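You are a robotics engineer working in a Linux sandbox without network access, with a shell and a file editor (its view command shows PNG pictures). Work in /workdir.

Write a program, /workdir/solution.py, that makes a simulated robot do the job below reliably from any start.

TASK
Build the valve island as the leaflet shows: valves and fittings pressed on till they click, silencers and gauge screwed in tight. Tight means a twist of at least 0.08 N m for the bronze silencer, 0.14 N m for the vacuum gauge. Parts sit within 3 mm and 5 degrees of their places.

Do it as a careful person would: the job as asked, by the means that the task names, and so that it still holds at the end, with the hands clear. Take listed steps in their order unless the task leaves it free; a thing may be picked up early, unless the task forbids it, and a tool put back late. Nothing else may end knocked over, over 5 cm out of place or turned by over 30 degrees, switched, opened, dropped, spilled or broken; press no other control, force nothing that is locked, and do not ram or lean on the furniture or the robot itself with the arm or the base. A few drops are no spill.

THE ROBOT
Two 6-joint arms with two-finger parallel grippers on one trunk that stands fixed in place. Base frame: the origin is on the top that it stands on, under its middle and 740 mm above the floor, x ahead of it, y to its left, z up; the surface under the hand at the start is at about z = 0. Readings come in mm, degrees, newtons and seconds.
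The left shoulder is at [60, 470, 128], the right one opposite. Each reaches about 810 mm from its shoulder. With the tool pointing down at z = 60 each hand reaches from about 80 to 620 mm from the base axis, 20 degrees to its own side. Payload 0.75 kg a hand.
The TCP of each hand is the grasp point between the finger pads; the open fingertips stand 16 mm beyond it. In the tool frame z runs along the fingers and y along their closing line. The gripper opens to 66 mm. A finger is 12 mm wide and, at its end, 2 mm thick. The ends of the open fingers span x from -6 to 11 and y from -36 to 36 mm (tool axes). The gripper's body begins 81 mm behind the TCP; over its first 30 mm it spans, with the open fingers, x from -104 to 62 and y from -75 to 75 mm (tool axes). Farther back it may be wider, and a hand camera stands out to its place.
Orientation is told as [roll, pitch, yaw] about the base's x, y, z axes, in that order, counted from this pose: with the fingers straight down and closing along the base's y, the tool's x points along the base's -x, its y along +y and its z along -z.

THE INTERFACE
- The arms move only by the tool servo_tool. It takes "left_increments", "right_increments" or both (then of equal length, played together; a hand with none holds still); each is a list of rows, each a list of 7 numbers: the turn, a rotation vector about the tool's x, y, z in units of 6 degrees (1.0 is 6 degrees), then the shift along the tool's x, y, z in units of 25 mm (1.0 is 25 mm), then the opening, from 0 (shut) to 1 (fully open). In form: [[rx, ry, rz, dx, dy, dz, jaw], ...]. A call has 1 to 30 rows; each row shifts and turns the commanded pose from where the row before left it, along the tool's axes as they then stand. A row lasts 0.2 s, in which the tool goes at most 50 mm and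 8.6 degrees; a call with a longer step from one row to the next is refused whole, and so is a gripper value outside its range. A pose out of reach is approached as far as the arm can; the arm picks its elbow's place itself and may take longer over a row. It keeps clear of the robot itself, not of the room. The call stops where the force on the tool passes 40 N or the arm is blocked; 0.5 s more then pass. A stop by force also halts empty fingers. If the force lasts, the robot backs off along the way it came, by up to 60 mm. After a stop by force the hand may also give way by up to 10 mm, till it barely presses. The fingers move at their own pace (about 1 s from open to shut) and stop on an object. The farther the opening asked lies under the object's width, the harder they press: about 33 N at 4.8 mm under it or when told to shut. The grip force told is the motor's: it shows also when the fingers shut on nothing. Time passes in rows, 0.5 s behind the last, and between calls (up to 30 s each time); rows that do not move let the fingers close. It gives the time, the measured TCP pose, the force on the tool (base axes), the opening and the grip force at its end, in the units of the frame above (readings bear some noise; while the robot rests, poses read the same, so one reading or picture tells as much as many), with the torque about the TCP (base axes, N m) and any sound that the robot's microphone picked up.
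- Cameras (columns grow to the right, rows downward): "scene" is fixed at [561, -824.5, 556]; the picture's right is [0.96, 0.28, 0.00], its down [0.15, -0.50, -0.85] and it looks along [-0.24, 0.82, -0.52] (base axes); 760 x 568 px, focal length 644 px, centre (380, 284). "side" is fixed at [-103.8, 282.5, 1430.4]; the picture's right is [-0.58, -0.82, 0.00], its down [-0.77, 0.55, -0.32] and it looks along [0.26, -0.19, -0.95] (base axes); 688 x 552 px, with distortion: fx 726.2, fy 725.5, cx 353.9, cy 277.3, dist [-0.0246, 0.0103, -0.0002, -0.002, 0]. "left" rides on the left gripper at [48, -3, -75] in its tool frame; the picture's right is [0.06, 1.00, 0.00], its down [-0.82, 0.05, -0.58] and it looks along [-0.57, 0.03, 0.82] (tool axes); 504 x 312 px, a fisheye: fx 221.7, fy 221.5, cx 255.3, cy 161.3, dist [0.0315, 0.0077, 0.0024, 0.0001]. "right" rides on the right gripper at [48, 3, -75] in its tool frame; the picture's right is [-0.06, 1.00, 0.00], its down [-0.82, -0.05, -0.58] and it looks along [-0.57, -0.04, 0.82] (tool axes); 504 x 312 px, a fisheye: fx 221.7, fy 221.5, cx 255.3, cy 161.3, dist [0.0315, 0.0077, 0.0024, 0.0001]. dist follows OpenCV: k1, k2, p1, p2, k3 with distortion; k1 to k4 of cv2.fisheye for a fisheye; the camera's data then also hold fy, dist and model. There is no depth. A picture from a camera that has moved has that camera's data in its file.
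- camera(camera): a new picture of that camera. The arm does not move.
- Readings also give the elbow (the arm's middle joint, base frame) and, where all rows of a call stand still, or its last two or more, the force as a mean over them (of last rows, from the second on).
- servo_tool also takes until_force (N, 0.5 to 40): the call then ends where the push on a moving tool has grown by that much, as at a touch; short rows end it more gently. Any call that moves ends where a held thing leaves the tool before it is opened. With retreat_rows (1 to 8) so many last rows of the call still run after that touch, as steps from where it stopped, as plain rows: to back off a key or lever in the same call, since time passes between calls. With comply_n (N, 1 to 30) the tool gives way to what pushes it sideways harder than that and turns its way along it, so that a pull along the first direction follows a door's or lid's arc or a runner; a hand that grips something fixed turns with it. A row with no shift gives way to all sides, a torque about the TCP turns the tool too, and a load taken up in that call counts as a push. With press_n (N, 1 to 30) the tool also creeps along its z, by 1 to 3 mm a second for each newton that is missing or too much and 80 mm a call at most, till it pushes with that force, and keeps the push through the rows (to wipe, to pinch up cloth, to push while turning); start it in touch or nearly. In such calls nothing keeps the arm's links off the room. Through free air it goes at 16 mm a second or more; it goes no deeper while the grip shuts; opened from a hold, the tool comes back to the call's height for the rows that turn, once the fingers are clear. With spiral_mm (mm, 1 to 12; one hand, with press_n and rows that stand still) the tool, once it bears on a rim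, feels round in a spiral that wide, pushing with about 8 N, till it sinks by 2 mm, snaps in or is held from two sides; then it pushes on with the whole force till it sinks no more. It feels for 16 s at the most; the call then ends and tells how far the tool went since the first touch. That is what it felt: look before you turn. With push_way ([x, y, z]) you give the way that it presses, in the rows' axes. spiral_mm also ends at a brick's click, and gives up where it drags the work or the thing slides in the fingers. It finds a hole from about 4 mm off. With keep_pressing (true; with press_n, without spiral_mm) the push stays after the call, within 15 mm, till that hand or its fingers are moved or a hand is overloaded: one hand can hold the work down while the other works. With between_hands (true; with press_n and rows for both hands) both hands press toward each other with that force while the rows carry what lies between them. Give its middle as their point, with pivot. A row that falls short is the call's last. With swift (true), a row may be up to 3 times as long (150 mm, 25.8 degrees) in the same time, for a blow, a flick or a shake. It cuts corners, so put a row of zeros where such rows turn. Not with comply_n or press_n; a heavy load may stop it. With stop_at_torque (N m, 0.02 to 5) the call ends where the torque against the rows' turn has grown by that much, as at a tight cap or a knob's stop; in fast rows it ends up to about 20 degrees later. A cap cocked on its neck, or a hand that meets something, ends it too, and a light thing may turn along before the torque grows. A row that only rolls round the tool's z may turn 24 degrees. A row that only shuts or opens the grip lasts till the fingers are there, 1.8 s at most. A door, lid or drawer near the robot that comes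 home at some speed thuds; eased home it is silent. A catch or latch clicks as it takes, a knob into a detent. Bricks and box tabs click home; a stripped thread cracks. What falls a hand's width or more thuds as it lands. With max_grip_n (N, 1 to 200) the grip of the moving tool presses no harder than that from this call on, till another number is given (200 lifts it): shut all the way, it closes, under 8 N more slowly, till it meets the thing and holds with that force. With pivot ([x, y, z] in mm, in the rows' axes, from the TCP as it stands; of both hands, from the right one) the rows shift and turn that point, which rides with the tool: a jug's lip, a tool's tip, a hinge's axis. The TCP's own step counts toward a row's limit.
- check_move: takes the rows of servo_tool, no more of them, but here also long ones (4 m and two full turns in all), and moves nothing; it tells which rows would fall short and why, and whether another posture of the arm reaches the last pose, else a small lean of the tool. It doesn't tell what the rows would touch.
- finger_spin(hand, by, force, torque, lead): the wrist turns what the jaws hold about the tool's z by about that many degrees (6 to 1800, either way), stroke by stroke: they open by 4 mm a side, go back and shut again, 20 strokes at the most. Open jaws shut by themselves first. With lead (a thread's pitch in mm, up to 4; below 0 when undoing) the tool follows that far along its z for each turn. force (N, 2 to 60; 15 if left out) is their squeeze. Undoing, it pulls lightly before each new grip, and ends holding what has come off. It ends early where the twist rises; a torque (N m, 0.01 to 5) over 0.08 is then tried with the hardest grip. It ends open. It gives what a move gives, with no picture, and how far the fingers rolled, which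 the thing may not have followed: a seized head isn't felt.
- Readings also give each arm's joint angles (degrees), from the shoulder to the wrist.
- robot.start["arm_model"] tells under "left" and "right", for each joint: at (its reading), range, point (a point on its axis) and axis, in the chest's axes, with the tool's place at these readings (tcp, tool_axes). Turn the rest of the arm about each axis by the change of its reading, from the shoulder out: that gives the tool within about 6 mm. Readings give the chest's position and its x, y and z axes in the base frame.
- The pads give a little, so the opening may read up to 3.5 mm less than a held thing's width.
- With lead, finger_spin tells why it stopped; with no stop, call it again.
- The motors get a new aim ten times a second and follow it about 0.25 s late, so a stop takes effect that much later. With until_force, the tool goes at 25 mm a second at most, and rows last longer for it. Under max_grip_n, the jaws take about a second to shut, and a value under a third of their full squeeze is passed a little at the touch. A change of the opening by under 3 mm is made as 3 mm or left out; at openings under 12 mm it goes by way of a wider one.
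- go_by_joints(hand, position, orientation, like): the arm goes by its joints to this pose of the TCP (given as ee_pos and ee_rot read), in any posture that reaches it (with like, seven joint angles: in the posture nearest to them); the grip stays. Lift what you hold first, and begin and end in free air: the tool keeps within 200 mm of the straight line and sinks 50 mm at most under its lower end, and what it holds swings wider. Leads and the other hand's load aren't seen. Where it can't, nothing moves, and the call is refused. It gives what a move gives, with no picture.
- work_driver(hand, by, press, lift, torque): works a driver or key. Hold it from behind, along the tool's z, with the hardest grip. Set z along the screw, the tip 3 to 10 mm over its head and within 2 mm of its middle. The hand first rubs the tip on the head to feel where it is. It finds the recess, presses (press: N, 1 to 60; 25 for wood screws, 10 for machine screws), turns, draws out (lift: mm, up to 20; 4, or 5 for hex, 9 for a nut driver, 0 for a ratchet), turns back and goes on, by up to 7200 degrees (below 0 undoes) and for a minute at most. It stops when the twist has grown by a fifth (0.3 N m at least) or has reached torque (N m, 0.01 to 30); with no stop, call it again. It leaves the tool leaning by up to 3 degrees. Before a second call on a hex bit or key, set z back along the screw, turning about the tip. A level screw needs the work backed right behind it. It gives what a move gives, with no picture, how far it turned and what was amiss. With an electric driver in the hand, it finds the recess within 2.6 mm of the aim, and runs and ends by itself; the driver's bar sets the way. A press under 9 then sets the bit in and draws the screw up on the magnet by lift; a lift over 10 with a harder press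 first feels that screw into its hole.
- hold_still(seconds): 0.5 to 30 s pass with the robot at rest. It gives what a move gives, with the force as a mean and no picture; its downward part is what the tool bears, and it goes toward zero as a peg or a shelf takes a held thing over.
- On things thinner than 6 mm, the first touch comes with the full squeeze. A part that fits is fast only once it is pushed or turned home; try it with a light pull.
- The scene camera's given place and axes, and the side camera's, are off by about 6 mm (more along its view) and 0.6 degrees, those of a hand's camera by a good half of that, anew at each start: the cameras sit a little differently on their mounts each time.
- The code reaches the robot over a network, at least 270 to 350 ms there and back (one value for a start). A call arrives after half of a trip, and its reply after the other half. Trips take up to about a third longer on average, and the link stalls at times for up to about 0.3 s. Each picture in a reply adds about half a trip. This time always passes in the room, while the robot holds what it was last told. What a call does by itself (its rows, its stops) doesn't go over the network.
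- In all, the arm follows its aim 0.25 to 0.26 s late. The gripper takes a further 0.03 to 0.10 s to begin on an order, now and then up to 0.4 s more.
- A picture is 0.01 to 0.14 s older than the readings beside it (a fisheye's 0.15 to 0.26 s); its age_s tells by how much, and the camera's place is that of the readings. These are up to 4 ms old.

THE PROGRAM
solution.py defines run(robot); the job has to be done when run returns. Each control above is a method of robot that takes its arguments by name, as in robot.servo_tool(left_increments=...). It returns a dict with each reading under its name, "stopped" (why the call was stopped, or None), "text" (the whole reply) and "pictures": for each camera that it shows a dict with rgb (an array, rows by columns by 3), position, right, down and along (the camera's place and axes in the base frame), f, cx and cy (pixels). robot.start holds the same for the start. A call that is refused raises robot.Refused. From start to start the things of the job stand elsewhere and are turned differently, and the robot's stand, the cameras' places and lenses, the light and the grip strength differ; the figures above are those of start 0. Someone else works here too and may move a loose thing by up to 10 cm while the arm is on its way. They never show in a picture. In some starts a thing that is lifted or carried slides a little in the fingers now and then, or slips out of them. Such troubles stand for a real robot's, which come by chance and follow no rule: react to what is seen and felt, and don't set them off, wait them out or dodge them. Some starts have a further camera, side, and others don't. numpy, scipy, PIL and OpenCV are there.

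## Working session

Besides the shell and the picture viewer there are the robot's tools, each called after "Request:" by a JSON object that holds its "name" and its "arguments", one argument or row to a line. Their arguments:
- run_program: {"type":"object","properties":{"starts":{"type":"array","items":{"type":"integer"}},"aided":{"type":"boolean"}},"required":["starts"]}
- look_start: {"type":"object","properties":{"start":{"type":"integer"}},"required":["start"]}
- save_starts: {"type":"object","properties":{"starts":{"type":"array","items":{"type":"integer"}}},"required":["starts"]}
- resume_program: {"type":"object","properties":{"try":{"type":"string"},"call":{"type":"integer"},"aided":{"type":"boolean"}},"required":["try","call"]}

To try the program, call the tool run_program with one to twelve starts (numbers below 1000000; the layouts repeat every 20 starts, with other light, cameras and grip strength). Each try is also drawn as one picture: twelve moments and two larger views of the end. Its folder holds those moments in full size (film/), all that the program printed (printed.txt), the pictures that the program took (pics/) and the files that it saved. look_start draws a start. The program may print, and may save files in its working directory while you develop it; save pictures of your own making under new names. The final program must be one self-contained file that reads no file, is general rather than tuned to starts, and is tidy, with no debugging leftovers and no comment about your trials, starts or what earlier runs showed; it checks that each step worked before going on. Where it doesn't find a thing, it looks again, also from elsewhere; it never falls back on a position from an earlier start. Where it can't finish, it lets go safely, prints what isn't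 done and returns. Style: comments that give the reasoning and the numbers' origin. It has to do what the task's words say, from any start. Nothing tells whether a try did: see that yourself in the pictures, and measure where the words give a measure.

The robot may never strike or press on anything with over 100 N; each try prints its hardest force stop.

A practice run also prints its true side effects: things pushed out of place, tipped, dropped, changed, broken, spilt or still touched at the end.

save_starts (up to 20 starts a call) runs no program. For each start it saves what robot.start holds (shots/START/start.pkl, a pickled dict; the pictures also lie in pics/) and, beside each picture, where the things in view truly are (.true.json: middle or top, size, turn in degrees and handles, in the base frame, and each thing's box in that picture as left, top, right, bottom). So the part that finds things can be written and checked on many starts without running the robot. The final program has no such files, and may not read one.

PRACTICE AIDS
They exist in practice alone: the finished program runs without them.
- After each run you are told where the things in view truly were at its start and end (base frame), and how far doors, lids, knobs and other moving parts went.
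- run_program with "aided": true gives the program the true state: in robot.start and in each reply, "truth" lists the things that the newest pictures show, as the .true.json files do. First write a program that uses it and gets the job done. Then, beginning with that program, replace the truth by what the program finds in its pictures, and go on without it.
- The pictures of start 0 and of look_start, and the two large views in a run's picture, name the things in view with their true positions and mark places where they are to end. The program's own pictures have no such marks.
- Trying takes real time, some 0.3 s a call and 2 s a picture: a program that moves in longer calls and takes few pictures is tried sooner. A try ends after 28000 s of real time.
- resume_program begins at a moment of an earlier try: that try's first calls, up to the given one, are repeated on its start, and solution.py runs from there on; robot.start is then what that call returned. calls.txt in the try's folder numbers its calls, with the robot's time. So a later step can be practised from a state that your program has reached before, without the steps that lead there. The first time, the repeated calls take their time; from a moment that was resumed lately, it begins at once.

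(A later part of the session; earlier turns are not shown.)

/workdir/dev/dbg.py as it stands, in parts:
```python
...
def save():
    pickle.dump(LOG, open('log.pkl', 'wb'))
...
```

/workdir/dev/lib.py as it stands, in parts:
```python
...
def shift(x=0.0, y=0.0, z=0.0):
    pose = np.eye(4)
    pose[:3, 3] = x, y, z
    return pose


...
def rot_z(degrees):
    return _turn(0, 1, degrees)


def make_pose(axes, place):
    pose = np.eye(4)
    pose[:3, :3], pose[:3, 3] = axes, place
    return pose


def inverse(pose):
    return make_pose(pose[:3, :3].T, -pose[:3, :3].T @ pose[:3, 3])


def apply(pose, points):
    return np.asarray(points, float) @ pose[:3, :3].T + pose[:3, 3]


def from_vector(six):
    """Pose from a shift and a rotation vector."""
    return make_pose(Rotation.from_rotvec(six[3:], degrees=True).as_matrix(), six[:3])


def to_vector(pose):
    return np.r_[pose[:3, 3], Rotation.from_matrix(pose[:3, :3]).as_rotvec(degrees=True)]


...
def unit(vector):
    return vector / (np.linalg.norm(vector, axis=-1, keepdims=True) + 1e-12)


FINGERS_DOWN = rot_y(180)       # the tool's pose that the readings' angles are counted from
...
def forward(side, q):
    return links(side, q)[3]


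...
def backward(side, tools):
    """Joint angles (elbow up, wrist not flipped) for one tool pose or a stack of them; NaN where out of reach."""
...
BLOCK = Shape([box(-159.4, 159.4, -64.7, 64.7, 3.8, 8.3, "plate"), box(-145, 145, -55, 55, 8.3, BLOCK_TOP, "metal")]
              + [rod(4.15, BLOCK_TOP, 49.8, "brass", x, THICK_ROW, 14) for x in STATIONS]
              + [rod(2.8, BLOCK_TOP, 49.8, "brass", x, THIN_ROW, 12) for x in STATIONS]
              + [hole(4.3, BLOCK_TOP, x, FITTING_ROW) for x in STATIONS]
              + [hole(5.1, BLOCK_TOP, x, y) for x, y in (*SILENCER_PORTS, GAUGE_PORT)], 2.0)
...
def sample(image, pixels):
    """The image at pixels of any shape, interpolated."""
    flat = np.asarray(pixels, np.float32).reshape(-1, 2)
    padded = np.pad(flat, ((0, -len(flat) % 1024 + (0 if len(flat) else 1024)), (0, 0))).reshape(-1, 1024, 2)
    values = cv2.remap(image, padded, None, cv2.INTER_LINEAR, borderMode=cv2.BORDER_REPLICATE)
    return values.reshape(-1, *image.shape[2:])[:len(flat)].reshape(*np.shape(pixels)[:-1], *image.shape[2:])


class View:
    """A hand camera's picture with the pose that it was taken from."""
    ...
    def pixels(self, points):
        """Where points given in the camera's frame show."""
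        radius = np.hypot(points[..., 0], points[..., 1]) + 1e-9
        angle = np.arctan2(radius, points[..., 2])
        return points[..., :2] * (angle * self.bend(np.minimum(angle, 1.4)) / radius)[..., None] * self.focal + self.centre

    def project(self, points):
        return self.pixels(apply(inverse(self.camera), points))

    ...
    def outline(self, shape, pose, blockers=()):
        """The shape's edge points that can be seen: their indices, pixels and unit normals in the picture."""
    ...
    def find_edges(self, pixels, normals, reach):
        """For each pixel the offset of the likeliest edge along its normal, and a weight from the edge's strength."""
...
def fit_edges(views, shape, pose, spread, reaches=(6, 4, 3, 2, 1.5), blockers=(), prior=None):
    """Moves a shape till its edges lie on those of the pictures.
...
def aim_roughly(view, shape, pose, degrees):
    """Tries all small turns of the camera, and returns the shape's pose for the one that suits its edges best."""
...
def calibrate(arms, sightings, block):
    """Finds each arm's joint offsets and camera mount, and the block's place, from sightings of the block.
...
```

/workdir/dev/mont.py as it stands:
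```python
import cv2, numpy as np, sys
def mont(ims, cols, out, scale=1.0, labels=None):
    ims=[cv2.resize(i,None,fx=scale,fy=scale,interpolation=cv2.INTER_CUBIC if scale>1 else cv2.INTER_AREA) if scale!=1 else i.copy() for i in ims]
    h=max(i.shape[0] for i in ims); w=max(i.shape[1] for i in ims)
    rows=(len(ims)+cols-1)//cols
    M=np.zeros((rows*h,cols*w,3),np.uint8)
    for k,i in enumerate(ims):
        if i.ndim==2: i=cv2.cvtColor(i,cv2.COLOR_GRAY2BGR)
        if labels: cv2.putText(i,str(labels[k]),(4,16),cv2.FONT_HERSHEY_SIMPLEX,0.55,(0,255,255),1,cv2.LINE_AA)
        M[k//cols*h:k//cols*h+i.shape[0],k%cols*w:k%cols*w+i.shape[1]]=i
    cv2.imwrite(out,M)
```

View /workdir/tmp/a.png

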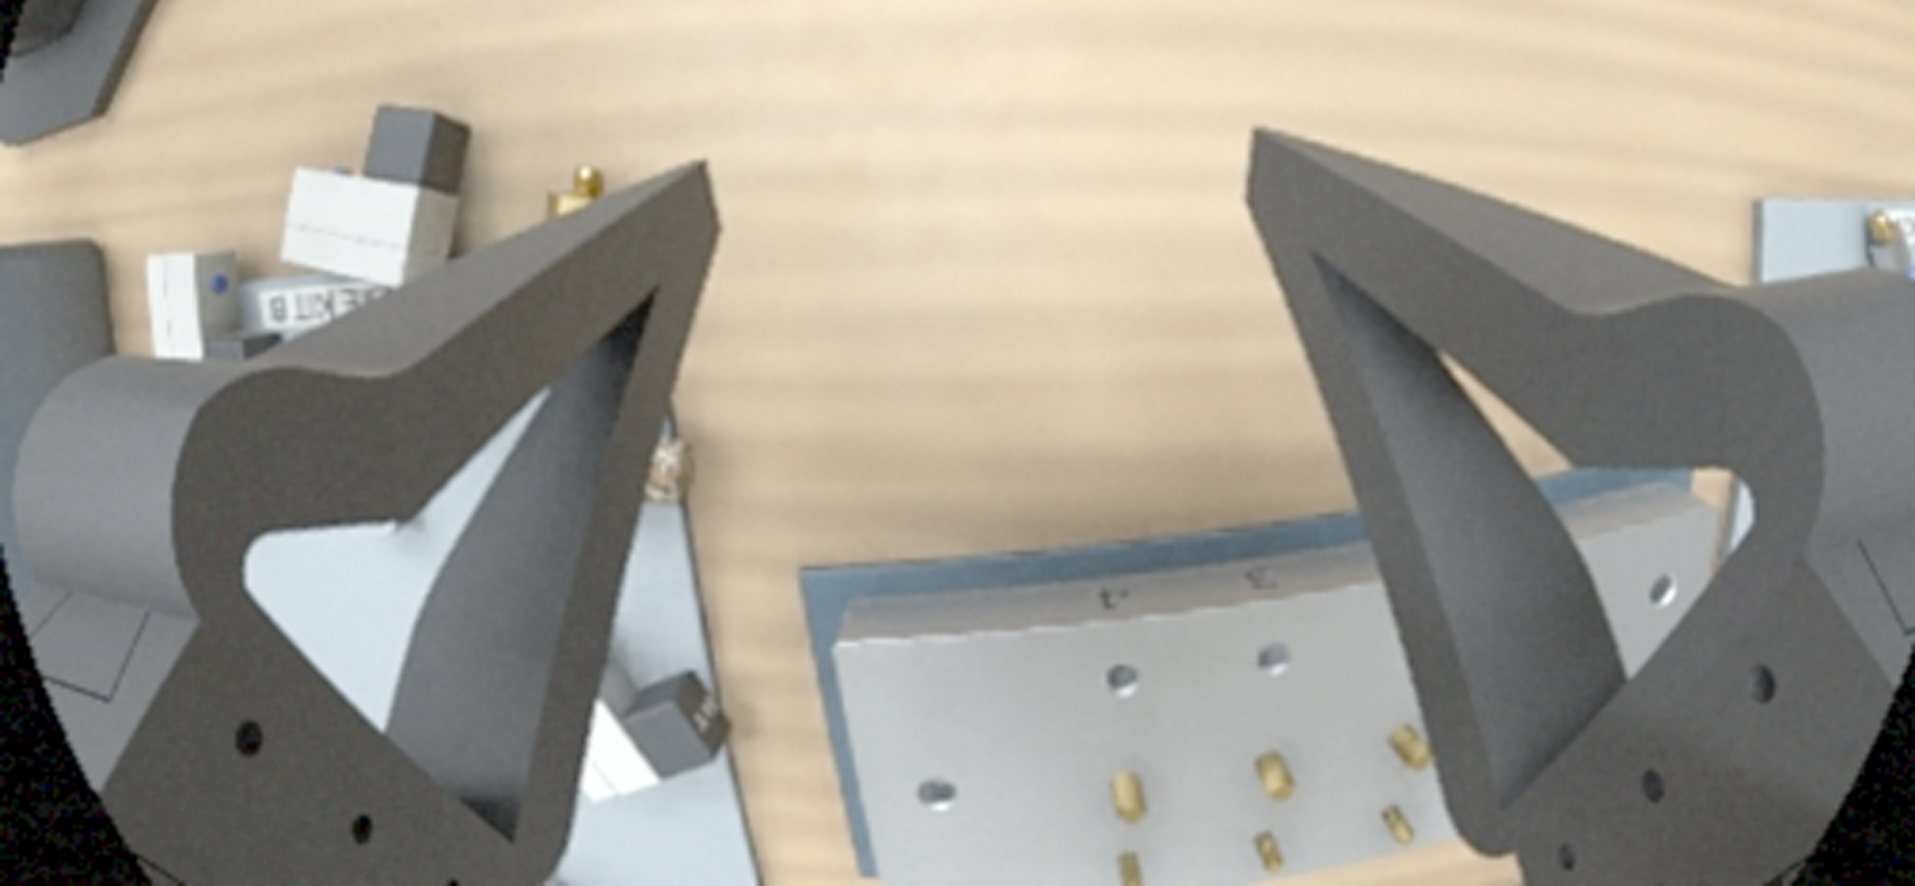

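View /workdir/tmp/b.png

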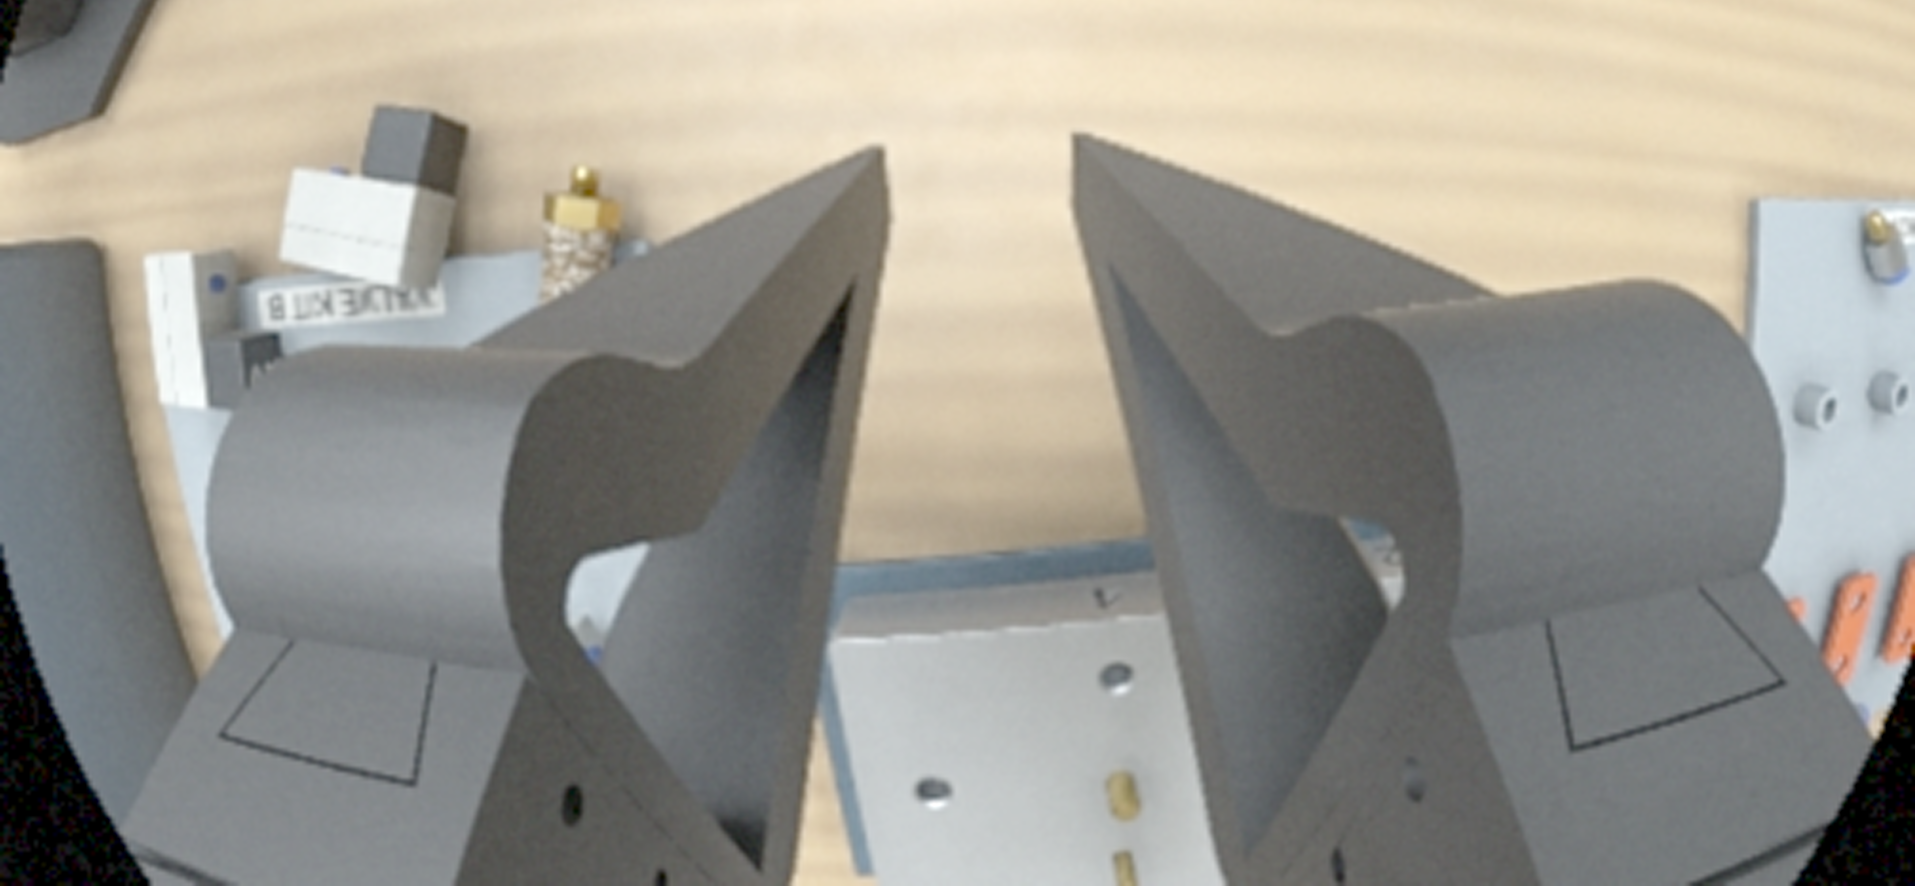

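```bash
cd /workdir && cat > dev/off.py <<'E'
# offline helpers: rebuild Views from logs
import sys; sys.path.insert(0,'/workdir/dev')
import pickle, numpy as np, cv2, time, glob, json
from lib import *
from mont import mont
np.set_printoptions(suppress=True, linewidth=170, precision=2)
class FakeArm:
    def __init__(s, side, told, offset=None, mount=None):
        s.side, s.told_mount = side, told
        s.offset = np.zeros(6) if offset is None else offset
        s.mount = told if mount is None else mount
    @property
    def tool(s): return forward(s.side, s.q + s.offset)
def load(run): return pickle.load(open(glob.glob(f'/workdir/runs/{run}*')[0] + '/log.pkl', 'rb'))
def view_of(e, arm=None):
    a = arm or FakeArm(e['h'], e['told'], e['offset'], e['mount'])
    a.q, a.gap = e['q'], e['gap']
    v = View(e['pic'], a); v.entry = e
    return v
def bright(rgb, gamma=0.7):
    return (np.clip(rgb[:, :, ::-1] / 255.0 * 1.1, 0, 1) ** gamma * 255).astype(np.uint8)
def draw(v, items, scale=3, box=None, gamma=0.7, dots=True):
    im = cv2.resize(bright(v.rgb, gamma), None, fx=scale, fy=scale, interpolation=cv2.INTER_CUBIC)
    allp = []
    for k, (shape, pose) in enumerate(items):
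        _, px, _, _ = v.outline(shape, pose)
        allp.append(px)
        if dots:
            for p in px: cv2.circle(im, tuple(np.int32(((p + 0.5) * scale - 0.5) * 16)), 12, [(0, 255, 0), (0, 0, 255), (255, 0, 255)][k % 3], -1, cv2.LINE_AA, 4)
    if box:
        c = v.project(items[0][1][:3, 3]) if not len(allp[0]) else (allp[0].min(0) + allp[0].max(0)) / 2
        im = cv2.getRectSubPix(im, (int(box * scale),) * 2, tuple(float(round(x)) for x in c * scale))
    return im
E
cat > tmp/f1.py <<'E'
import sys; sys.path.insert(0,'dev')
from off import *
L=[e for e in load('005_start0') if e.get('tag')=='finger']
v0,v1=view_of(L[0]),view_of(L[4])
F={'A':[(706,160),(1256,127),(884,147),(1073,133)],'B':[(720,226),(1247,198),(890,215),(1075,203)],'C':[(405,375),(1578,313),(692,366),(1275,334)],
'D':[(657,287),(1310,248),(858,272),(1110,258)],'E':[(415,515),(1575,463),(703,527),(1275,505)],'F':[(514,840),(1503,805),(762,872),(1240,855)],
'G':[(205,620),(1803,560),(527,680),(1452,640)],'hole1':[(249,739),(1763,685),(572,804),(1413,780)],'hole2':[(362,829),(1652,787),(662,882),(1338,864)],
'lobeTop':[(262,368),(1690,295),(602,354),(1345,317)],'lobeOut':[(172,500),(1823,460),(502,540),(1462,530)],'H':[(555,875),(1480,853),None,None],
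'Gouter':[None,None,(237,627),(1763,568)],'lobeOutFar':[(14,490),None,(207,505),(1784,460)],'lobeTopFar':[(112,355),(1890,268),(320,346),(1640,280)],'wedgeSil':[(245,365),(1740,290),None,None],'wedgeSil2':[None,None,(470,346),(1505,296)]}
told=L[0]['told']; print(told)
names=list(F)
def res(x):
    mount=told@from_vector([0,0,0,*x[1:3].tolist()+[0]]) if 0 else shift(y=x[0])@told@from_vector([0,0,0,0,x[1],x[2]])
    r=[]
    for i,n in enumerate(names):
        p=x[3+3*i:6+3*i]
        for k,px in enumerate(F[n]):
            if px is None: continue
            v=(v0,v1)[k//2]; s=(-1,1)[k%2]
            q=v.pixels(apply(inverse(mount),[p[0],s*(v.gap/2+p[1]),p[2]]))
            r+=list((q-(np.array([px[0]+.5,px[1]+300.5])/3.8-.5))*(1 if i<9 else 0.1))
        r.append((p[1]-1)*0.001)
    return np.array(r)
x0=np.r_[0,0,0,np.tile([0,0,-10],len(names))]
o=least_squares(res,x0); print(o.x[:3],np.abs(o.fun).max())
for i,n in enumerate(names): print(n,o.x[3+3*i:6+3*i])
print(to_vector(inverse(told)@L[0]['mount']))
E
python3 tmp/f1.py
```

```text
[[ -0.06  -0.82  -0.57  47.74]
 [  1.    -0.05  -0.04   2.69]
 [  0.    -0.58   0.82 -73.88]
 [  0.     0.     0.     1.  ]]
[-1.22  0.06  0.09] 1.4157862321602863
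A [ 8.92  0.08 16.76]
B [-0.87  0.45 17.73]
C [ 18.36   6.4  -35.73]
D [ 2.55  1.97 -0.91]
E [ 10.46   6.19 -41.68]
F [-16.14   6.79 -54.09]
G [ 18.67   8.38 -57.53]
hole1 [ 12.3    7.9  -60.76]
hole2 [  0.28   7.85 -60.59]
lobeTop [ 26.55   5.72 -45.36]
lobeOut [ 24.4    7.57 -55.29]
H [-59.97  27.24 -45.43]
Gouter [ 18.09  28.19 -57.03]
lobeOutFar [ 24.58  26.57 -54.89]
lobeTopFar [ 27.95  22.39 -45.61]
wedgeSil [ 19.41  22.97 -35.39]
wedgeSil2 [ 13.89  29.41 -26.71]
[-1.49  1.69 -1.52 -0.09  0.28  0.19]
```

```bash
cd /workdir && cat > tmp/f2.py <<'E'
import sys; sys.path.insert(0,'dev')
from off import *
L=[e for e in load('005_start0') if e.get('tag')=='other']
ims=[]
for k in (0,2,1):
    e=L[k]; v=view_of(e); q,o,g=e['other']['left']; T=forward('left',q+o)
    # rectify onto a plane through the tool
    n=3.0
    U,Z=np.meshgrid(np.arange(-130,130,1/n),np.arange(-260,30,1/n))
    loc=inverse(T)@v.camera; print(loc[:3,3])
    if k!=1: P=np.stack([U,0*U,Z],-1)
    else: P=np.stack([0*U,U,Z],-1)
    im=sample(np.ascontiguousarray(bright(v.rgb,0.45)),v.project(apply(T,P)))
    im=np.ascontiguousarray(im)
    for u in range(-120,130,20): cv2.line(im,(int((u+130)*n),0),(int((u+130)*n),2000),(0,255,0) if u else (0,0,255),1); cv2.putText(im,str(u),(int((u+130)*n),12),0,0.35,(0,0,0))
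    for z in range(-240,30,20): cv2.line(im,(0,int((z+260)*n)),(2000,int((z+260)*n)),(0,255,0) if z else (0,0,255),1); cv2.putText(im,str(z),(0,int((z+260)*n)),0,0.4,(0,0,0))
    ims.append(im)
mont(ims,3,'tmp/a.png',0.85)
E
python3 tmp/f2.py
```

```text
[  -0.68 -217.93 -147.12]
[ -58.62  215.13 -141.37]
[-220.33   -0.14 -150.24]
```

View /workdir/tmp/a.png

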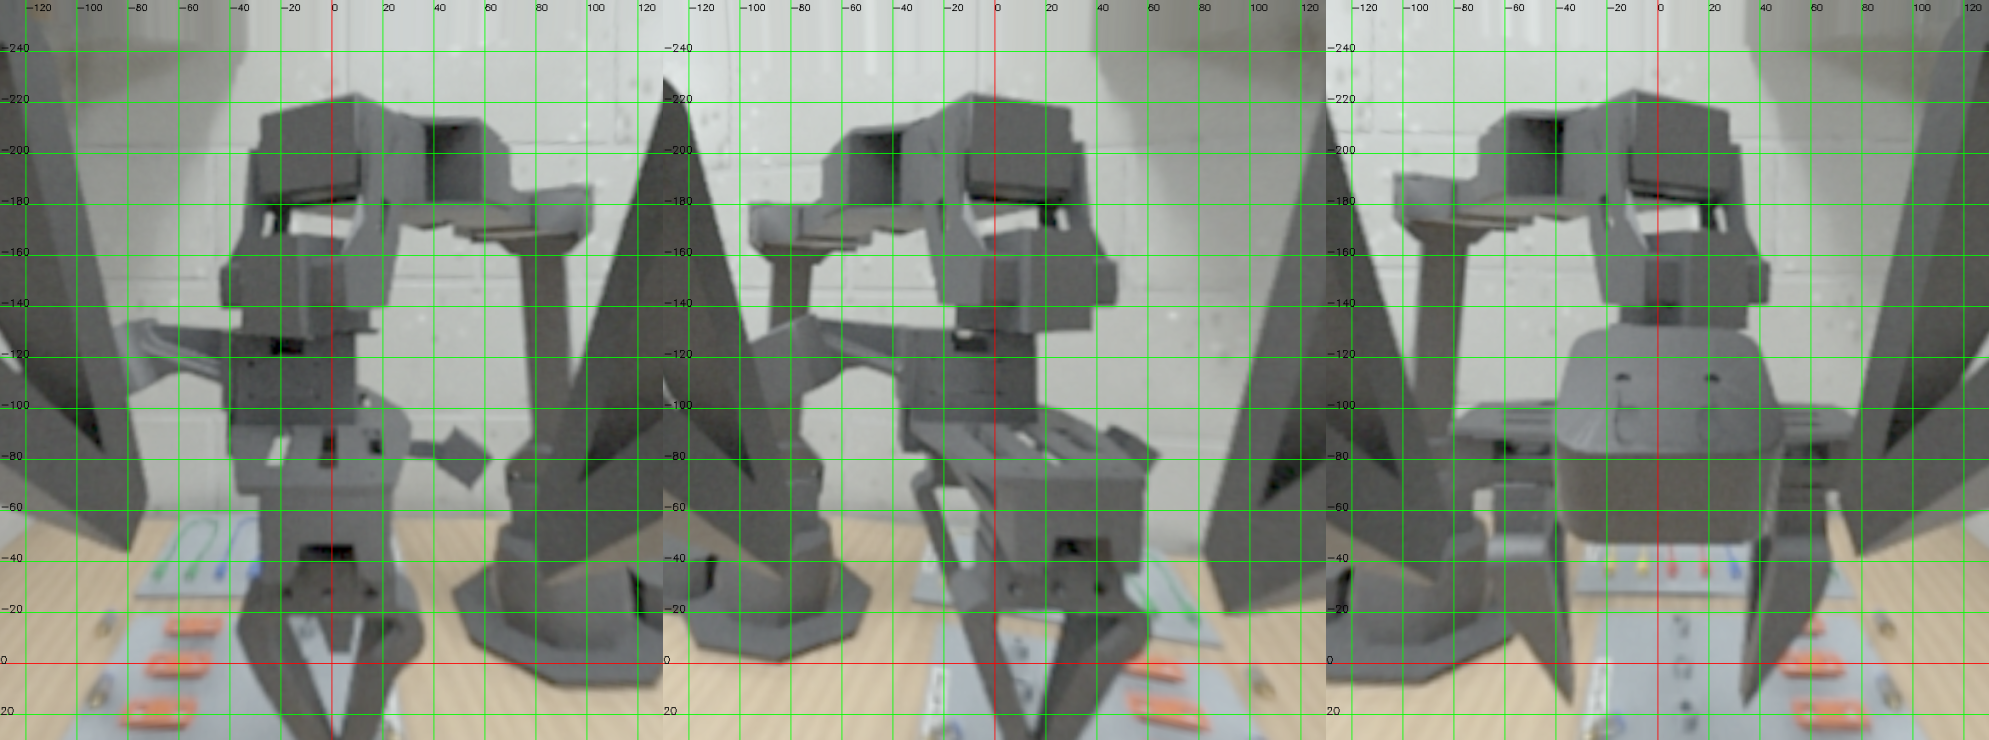

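```bash
cd /workdir && python3 - <<'E'
import pickle
L=pickle.load(open('runs/004_start0/log.pkl','rb'))
print(len(L), type(L[0]))
for e in L[:4]: print(e.keys() if isinstance(e,dict) else [type(x) for x in e])
E
cat dev/e1.py; sed -n 1,200p dev/kin0.py | grep -n "LOG\|def " 
```

```text
135 <class 'dict'>
dict_keys(['kind', 'h', 'p', 'R', 'o'])
dict_keys(['kind', 'h', 'p', 'R', 'o'])
dict_keys(['kind', 'h', 'p', 'R', 'q0', 'o'])
dict_keys(['kind', 'h', 'pic', 'truth', 'o'])
def run(robot):
    rng=np.random.default_rng(1)
    m=[t for t in robot.start['truth'] if t['name']=='manifold block'][0]; c=np.array(m['centre'])
    A={h:Arm(robot,h) for h in ('left','right')}
    A['left'].byjoints([280,350,220],look(0,0)); A['right'].byjoints([300,-200,220],look(0,0))
    for h in ('right','left'):
        a=A[h]; s=SG[h]; n=0; poses=[]
        while len(poses)<22:
            R=look(s*rng.uniform(-20,110),rng.uniform(-25,45),rng.uniform(-60,60) if rng.random()<.7 else 180+rng.uniform(-30,30))
            along=R@np.array([-0.574,0,0.818]); aim=np.array([c[0]+rng.uniform(-30,30),c[1]-s*rng.uniform(-60,120),36])
            if along[2]>-0.45: continue
            p=aim-along*rng.uniform(130,230)-R@np.array([48,0,-75.])
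            q=ik(h,p,R)
            if q is None or q[2]<35 or (q<LO+15).any() or (q>HI-8).any() or q[4]<20: continue
            body=np.array([p+R@np.array([x,y,z]) for x in (-104,62) for y in (-75,75) for z in (-81,-120)])
            if p[2]<85 or body[:,2].min()<90 or body[:,0].max()>480 or p[0]>450: continue
            poses.append((q[5],p,R))
        poses.sort(key=lambda t:t[0])
        for _,p,R in poses:
            a.goq(p,R,rest=1); a.cam()
        a.goq([280,-s*350,220],look(0,0))
    # small steps: how the arm follows
    a=A['right']
    a.goq([380,-100,120],look(30,20))
    for d in [(2,0,0)]*6+[(-2,0,0)]*8+[(0,2,0)]*6+[(0,-2,0)]*8+[(0,0,2)]*6+[(0,0,-2)]*8:
        a.goq(a.p+d,a.R)
    save(); print(' '*3000)
4:def rpy(r): return Rot.from_euler('xyz',r,degrees=True).as_matrix()@R0
5:def Rz(a): a=np.radians(a); c,s=np.cos(a),np.sin(a); return np.array([[c,-s,0],[s,c,0],[0,0,1.]])
6:def Ry(a): a=np.radians(a); c,s=np.cos(a),np.sin(a); return np.array([[c,0,s],[0,1.,0],[-s,0,c]])
7:def Rx(a): a=np.radians(a); c,s=np.cos(a),np.sin(a); return np.array([[1.,0,0],[0,c,-s],[0,s,c]])
9:def shoulder(h): return np.array([60,-470.*SG[h],128])
12:def fk(h,q):
15:def ik(h,p,R,near=None):
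30:def look(azim,tilt,spin=0):
33:LOG=[]
35:    def __init__(s,robot,h):
38:    def sync(s):
41:    def q(s): return np.delete(s.o[s.h+'_joint angles'],2)
42:    def call(s,rows,**k):
46:    def go(s,p,R,jaw=None,step=30,turn=7,rest=0,quiet=False,**k):
57:        LOG.append(dict(kind='go',h=s.h,p=p,R=R,o={k:v for k,v in o.items() if k!='pictures'}))
61:    def cam(s,name=None):
63:        LOG.append(dict(kind='cam',h=name or s.h,pic=o['pictures'][name or s.h],truth=o.get('truth'),o={k:v for k,v in s.o.items() if k!='pictures'}))
65:def save(): pickle.dump(LOG,open('log.pkl','wb'))
66:def euler(R): return [float(v) for v in Rot.from_matrix(R@R0).as_euler('xyz',degrees=True)]
67:def goq(s,p,R,jaw=None,rest=0,**k):
80:    LOG.append(dict(kind='go',h=s.h,p=s.p,R=R,q0=qa,o={k:v for k,v in o.items() if k!='pictures'}))
84:def byjoints(s,p,R):
88:    LOG.append(dict(kind='go',h=s.h,p=s.p,R=R,o={k:v for k,v in o.items() if k!='pictures'}))
```

```bash
cd /workdir && cat > tmp/m1.py <<'E'
import sys; sys.path.insert(0,'dev')
from off import *
def pose_of(o,h): return make_pose(Rotation.from_euler('xyz',o[h+'_ee_rot'],degrees=True).as_matrix()@FINGERS_DOWN[:3,:3],o[h+'_ee_pos'])
def cam_of(p): return make_pose(Rotation.from_matrix(np.array([p['right'],p['down'],p['along']]).T).as_matrix(),p['position'])
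for run in ('004_start0','004_start4'):
  L=[e for e in load(run) if e['kind']=='cam']
  for h in ('left','right'):
    M=np.array([to_vector(inverse(pose_of(e['o'],h))@cam_of(e['pic'])) for e in L if e['h']==h])
    D=np.array([to_vector(inverse(forward(h,np.delete(e['o'][h+'_joint angles'],2)))@pose_of(e['o'],h)) for e in L if e['h']==h])
    print(run,h,M.mean(0),M.std(0),'fk',D.mean(0),D.std(0))
for s in range(6):
    o=pickle.load(open(f'shots/{s}/start.pkl','rb'))
    print([to_vector(inverse(pose_of(o,h))@cam_of(o['pictures'][h])) for h in ('left','right')])
E
python3 tmp/m1.py
```

```text
004_start0 left [ 48.26  -3.03 -74.91 -28.09 -26.47  83.58] [0.68 0.56 0.29 0.09 0.08 0.05] fk [-0.06 -0.02 -0.04  0.01 -0.05 -0.03] [0.24 0.24 0.25 0.05 0.05 0.05]
004_start0 right [ 47.86   2.85 -73.88 -26.85 -28.54  90.17] [0.27 0.27 0.23 0.07 0.05 0.04] fk [-0.1  -0.   -0.02 -0.   -0.04  0.05] [0.27 0.26 0.31 0.04 0.05 0.04]
004_start4 left [ 47.82  -3.33 -74.67 -28.06 -26.42  83.62] [0.56 0.67 0.28 0.09 0.07 0.06] fk [-0.02 -0.03  0.02 -0.   -0.03 -0.06] [0.22 0.26 0.25 0.05 0.05 0.04]
004_start4 right [ 47.87   2.88 -73.86 -26.87 -28.5   90.24] [0.35 0.31 0.15 0.07 0.08 0.05] fk [-0.02 -0.06  0.08  0.   -0.06  0.05] [0.25 0.28 0.29 0.05 0.05 0.05]
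[array([ 48.75,  -2.4 , -74.51, -28.04, -26.52,  83.54]), array([ 47.83,   2.69, -73.92, -26.82, -28.66,  90.2 ])]
[array([ 48.92,  -3.56, -74.89, -28.12, -26.43,  83.52]), array([ 47.94,   2.98, -73.63, -26.95, -28.52,  90.12])]
[array([ 47.06,  -3.45, -74.93, -28.06, -26.52,  83.64]), array([ 48.31,   2.98, -73.61, -26.87, -28.62,  90.26])]
[array([ 48.95,  -2.75, -74.7 , -28.01, -26.47,  83.58]), array([ 48.07,   3.21, -73.64, -26.84, -28.54,  90.14])]
[array([ 48.62,  -3.75, -74.7 , -28.07, -26.31,  83.69]), array([ 48.21,   2.94, -73.79, -26.91, -28.49,  90.24])]
[array([ 48.42,  -2.22, -74.69, -28.13, -26.5 ,  83.65]), array([ 47.71,   3.01, -73.5 , -26.91, -28.6 ,  90.23])]
```

```bash
cd /workdir && cat > tmp/f3.py <<'E'
import sys; sys.path.insert(0,'dev')
from off import *
def lines(g):
    A=np.array([g[0],g[1],g[2]]); B=np.array([g[3],g[1],g[4]]); H=np.array([g[5],g[6],-45]); A2=np.array([g[7],2,g[8]]); W=np.array([g[9],g[10],-20])
    return [(A+(B-A)*0.15,B+(A-B)*0.15,8),(B+(H-B)*.04,H,24),(A2+(W-A2)*.06,W,20)]
G0=np.array([9,0,15.7,-1.4,16.3,-18,7,9,15.7,15.5,24.])
def pts(g,gap):
    P=[];T=[]
    for s in (-1,1):
        for a,b,n in lines(g):
            p=a+(b-a)*np.linspace(0,1,n)[:,None]+[0,gap/2,0]
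            P.append(p*[1,s,1]); T.append(np.tile(unit(b-a)*[1,s,1],(n,1)))
    return np.vstack(P),np.vstack(T)
def measure(v,g,mount,reach):
    P,T=pts(g,v.gap); px=v.pixels(apply(inverse(mount),P)); al=unit(v.pixels(apply(inverse(mount),P+.5*T))-px); n=np.c_[-al[:,1],al[:,0]]
    off,w=v.find_edges(px,n,reach)
    return n,(px*n).sum(1)+off,w*(px[:,1]<305)
L=[e for e in load('005_start0') if e.get('tag')=='finger' and e['gap']>15]
V=[view_of(e) for e in L]
told={v.arm.side:v.arm.told_mount for v in V}
x=np.r_[G0,np.zeros(12)]
x[11:17]=to_vector(inverse(told['right'])@shift(0,-1.2,-1)@told['right']); x[17:20]=[-1.4,-1.1,2.4]
def mounts(x): return {'right':told['right']@from_vector(x[11:17]),'left':told['left']@from_vector(x[17:23])}
for reach in (8,6,4,3,2,1.5,1.5):
    M=[measure(v,x[:11],mounts(x)[v.arm.side],reach) for v in V]
    def res(y):
        m=mounts(y); r=[]
        for v,(n,goal,w) in zip(V,M):
            r.append(w*(goal-(v.pixels(apply(inverse(m[v.arm.side]),pts(y[:11],v.gap)[0]))*n).sum(1)))
        return np.r_[np.concatenate(r),(y[:11]-G0)/[.3,1,.1,1,1,2,2,1,1,2,2],y[11:]/np.tile([9,9,9,.3,.3,.3],2)]
    o=least_squares(res,x,loss='cauchy',f_scale=0.2*reach); x=o.x
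    print(reach,x,np.median(np.abs(o.fun)))
np.save('tmp/G.npy',x[:11])
ims=[]
for v in (V[0],V[4],V[5],V[9]):
    im=cv2.resize(bright(v.rgb),None,fx=2,fy=2,interpolation=cv2.INTER_CUBIC)
    for p in v.pixels(apply(inverse(mounts(x)[v.arm.side]),pts(x[:11],v.gap)[0])): cv2.circle(im,tuple(np.int32((p*2+.5)*16)),16,(0,255,0),-1,cv2.LINE_AA,4)
    ims.append(im[150:])
mont(ims,2,'tmp/a.png')
# block calibrations
def pose_of(o,h): return make_pose(Rotation.from_euler('xyz',o[h+'_ee_rot'],degrees=True).as_matrix()@FINGERS_DOWN[:3,:3],o[h+'_ee_pos'])
G=x[:11]
for run in ('004_start0','004_start4'):
    E=[e for e in load(run) if e['kind']=='cam']
    arms={h:FakeArm(h,told[h]) for h in told}; sight=[]; views={h:[] for h in told}
    m=[t for e in E for t in e['truth'] if t['name']=='manifold block'][0]; block=shift(*m['centre'][:2])@rot_z(m['yaw']); print('truth',m['centre'],m['yaw'])
    for e in E:
        h=e['h']; a=arms[h]; e['q']=np.delete(e['o'][h+'_joint angles'],2); e['q']=0.5*e['q']+0.5*backward(h,pose_of(e['o'],h)); e['gap']=e['o'][h+'_finger_gap']
        v=view_of(e,a); views[h].append(v)
        p=aim_roughly(v,BLOCK,block,7 if len(views[h])<4 else 2); p,sh=fit_edges([v],BLOCK,p,(10,10,10,5,5,5),(6,5,4,3,2,2,1.5))
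        if sh>0.55:
            sight.append((a,v.q,inverse(v.camera)@p))
            if len(views[h]) in (1,2,3,5,8,14,22): block,mm=calibrate(list(arms.values()),sight,block)
    block,mm=calibrate(list(arms.values()),sight,block); print(to_vector(block),np.median(mm),len(mm))
    pickle.dump(([(a.side,q,s) for a,q,s in sight],block,told),open(f'tmp/sight_{run}.pkl','wb'))
    for h,a in arms.items():
        y=to_vector(inverse(a.told_mount)@a.mount); y0=y.copy()
        for reach in (8,6,4,3,2,1.5):
            M=[measure(v,G,a.told_mount@from_vector(y),reach) for v in views[h][::3]]
            def res(y): return np.r_[np.concatenate([w*(goal-(v.pixels(apply(inverse(a.told_mount@from_vector(y)),pts(G,v.gap)[0]))*n).sum(1)) for v,(n,goal,w) in zip(views[h][::3],M)]),(y-y0)/[9,9,9,.3,.3,.3]]
            y=least_squares(res,y,loss='cauchy',f_scale=0.2*reach).x
        D=a.mount@inverse(a.told_mount@from_vector(y))
        print(h,'off',a.offset,'mount',y0,'fingers',y,'\n    finger model in tool frame',to_vector(D),'tip',apply(D,[4,0,16]))
E
time python3 tmp/f3.py
```

```text
8 [  9.     0.1   15.71  -0.99  15.98 -23.04   6.3    8.74  15.64  16.49  15.14  -0.89   0.71  -1.26  -0.04   0.03   0.12  -1.66  -0.9    3.     0.01   0.35   0.31] 0.09900964981414972
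6 [  9.     0.09  15.7   -0.99  15.95 -23.29   6.26   8.75  15.68  15.94  17.48  -0.68   0.73  -1.28  -0.05  -0.09   0.18  -1.79  -0.89   3.01   0.02   0.42   0.3 ] 0.09306857682210534
4 [  9.     0.09  15.7   -1.04  15.95 -23.39   6.28   8.7   15.67  15.8   17.78  -0.68   0.79  -1.26  -0.03  -0.09   0.18  -1.78  -0.85   3.05   0.02   0.42   0.31] 0.09208243872583921
3 [  9.     0.08  15.7   -1.07  15.93 -23.46   6.29   8.67  15.66  15.77  17.75  -0.67   0.82  -1.22  -0.03  -0.1    0.18  -1.79  -0.8    3.07   0.03   0.42   0.31] 0.08803138730456794
2 [  9.     0.08  15.7   -1.13  15.89 -23.54   6.3    8.6   15.68  15.7   17.76  -0.64   0.88  -1.19  -0.03  -0.11   0.18  -1.81  -0.74   3.09   0.03   0.43   0.31] 0.08565031738456241
1.5 [  9.     0.08  15.7   -1.23  15.88 -23.64   6.3    8.49  15.7   15.59  17.78  -0.63   0.96  -1.15  -0.03  -0.11   0.19  -1.81  -0.65   3.14   0.03   0.43   0.31] 0.08381666701831136
1.5 [  9.     0.08  15.7   -1.23  15.88 -23.66   6.3    8.48  15.7   15.59  17.75  -0.62   0.97  -1.14  -0.03  -0.12   0.19  -1.81  -0.65   3.15   0.03   0.43   0.31] 0.08553579133506162
truth [401.0, 42.0, 25.0] -88.0
[405.26  41.72   0.     0.     0.   -87.69] 0.801405105164871 44
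right off [ 0.61  0.34 -0.37 -1.61 -1.41 -2.08] mount [-0.84  2.21 -2.07  0.02  0.15  0.09] fingers [-0.51  0.99 -0.96  0.01 -0.18  0.18] 
    finger model in tool frame [-0.36  0.16 -1.61 -0.22 -0.01 -0.27] tip [ 3.64  0.2  14.39]
left off [ 0.7  -0.12 -0.07 -1.02 -2.12  2.91] mount [-1.74  0.08  3.21  0.12  0.21  0.14] fingers [-2.17 -0.64  3.38  0.07  0.59  0.29] 
    finger model in tool frame [-0.44 -0.11 -0.49  0.4   0.03  0.09] tip [ 3.57 -0.22 15.5 ]
truth [403.0, -11.0, 25.0] -90.0
[401.13 -12.7    0.    -0.    -0.   -90.34] 0.7429066104863706 44
right off [ 0.63  0.57 -0.6  -2.35  1.44 -1.46] mount [ 1.8   1.42 -2.91  0.1  -0.   -0.08] fingers [ 1.84  0.49 -2.4   0.05 -0.08 -0.22] 
    finger model in tool frame [-0.4   0.06 -0.91 -0.14  0.04  0.07] tip [ 3.61  0.1  15.09]
left off [-0.89 -0.07 -0.2   2.82  0.93 -1.34] mount [-2.26  1.6   5.16  0.43 -0.14 -0.04] fingers [-3.57  0.63  5.16  0.29  0.56 -0.36] 
    finger model in tool frame [-0.63  0.35 -0.43  0.4   0.12  0.66] tip [ 3.41  0.28 15.56]
real	0m43.497s
user	0m45.332s
sys	0m1.016s
```

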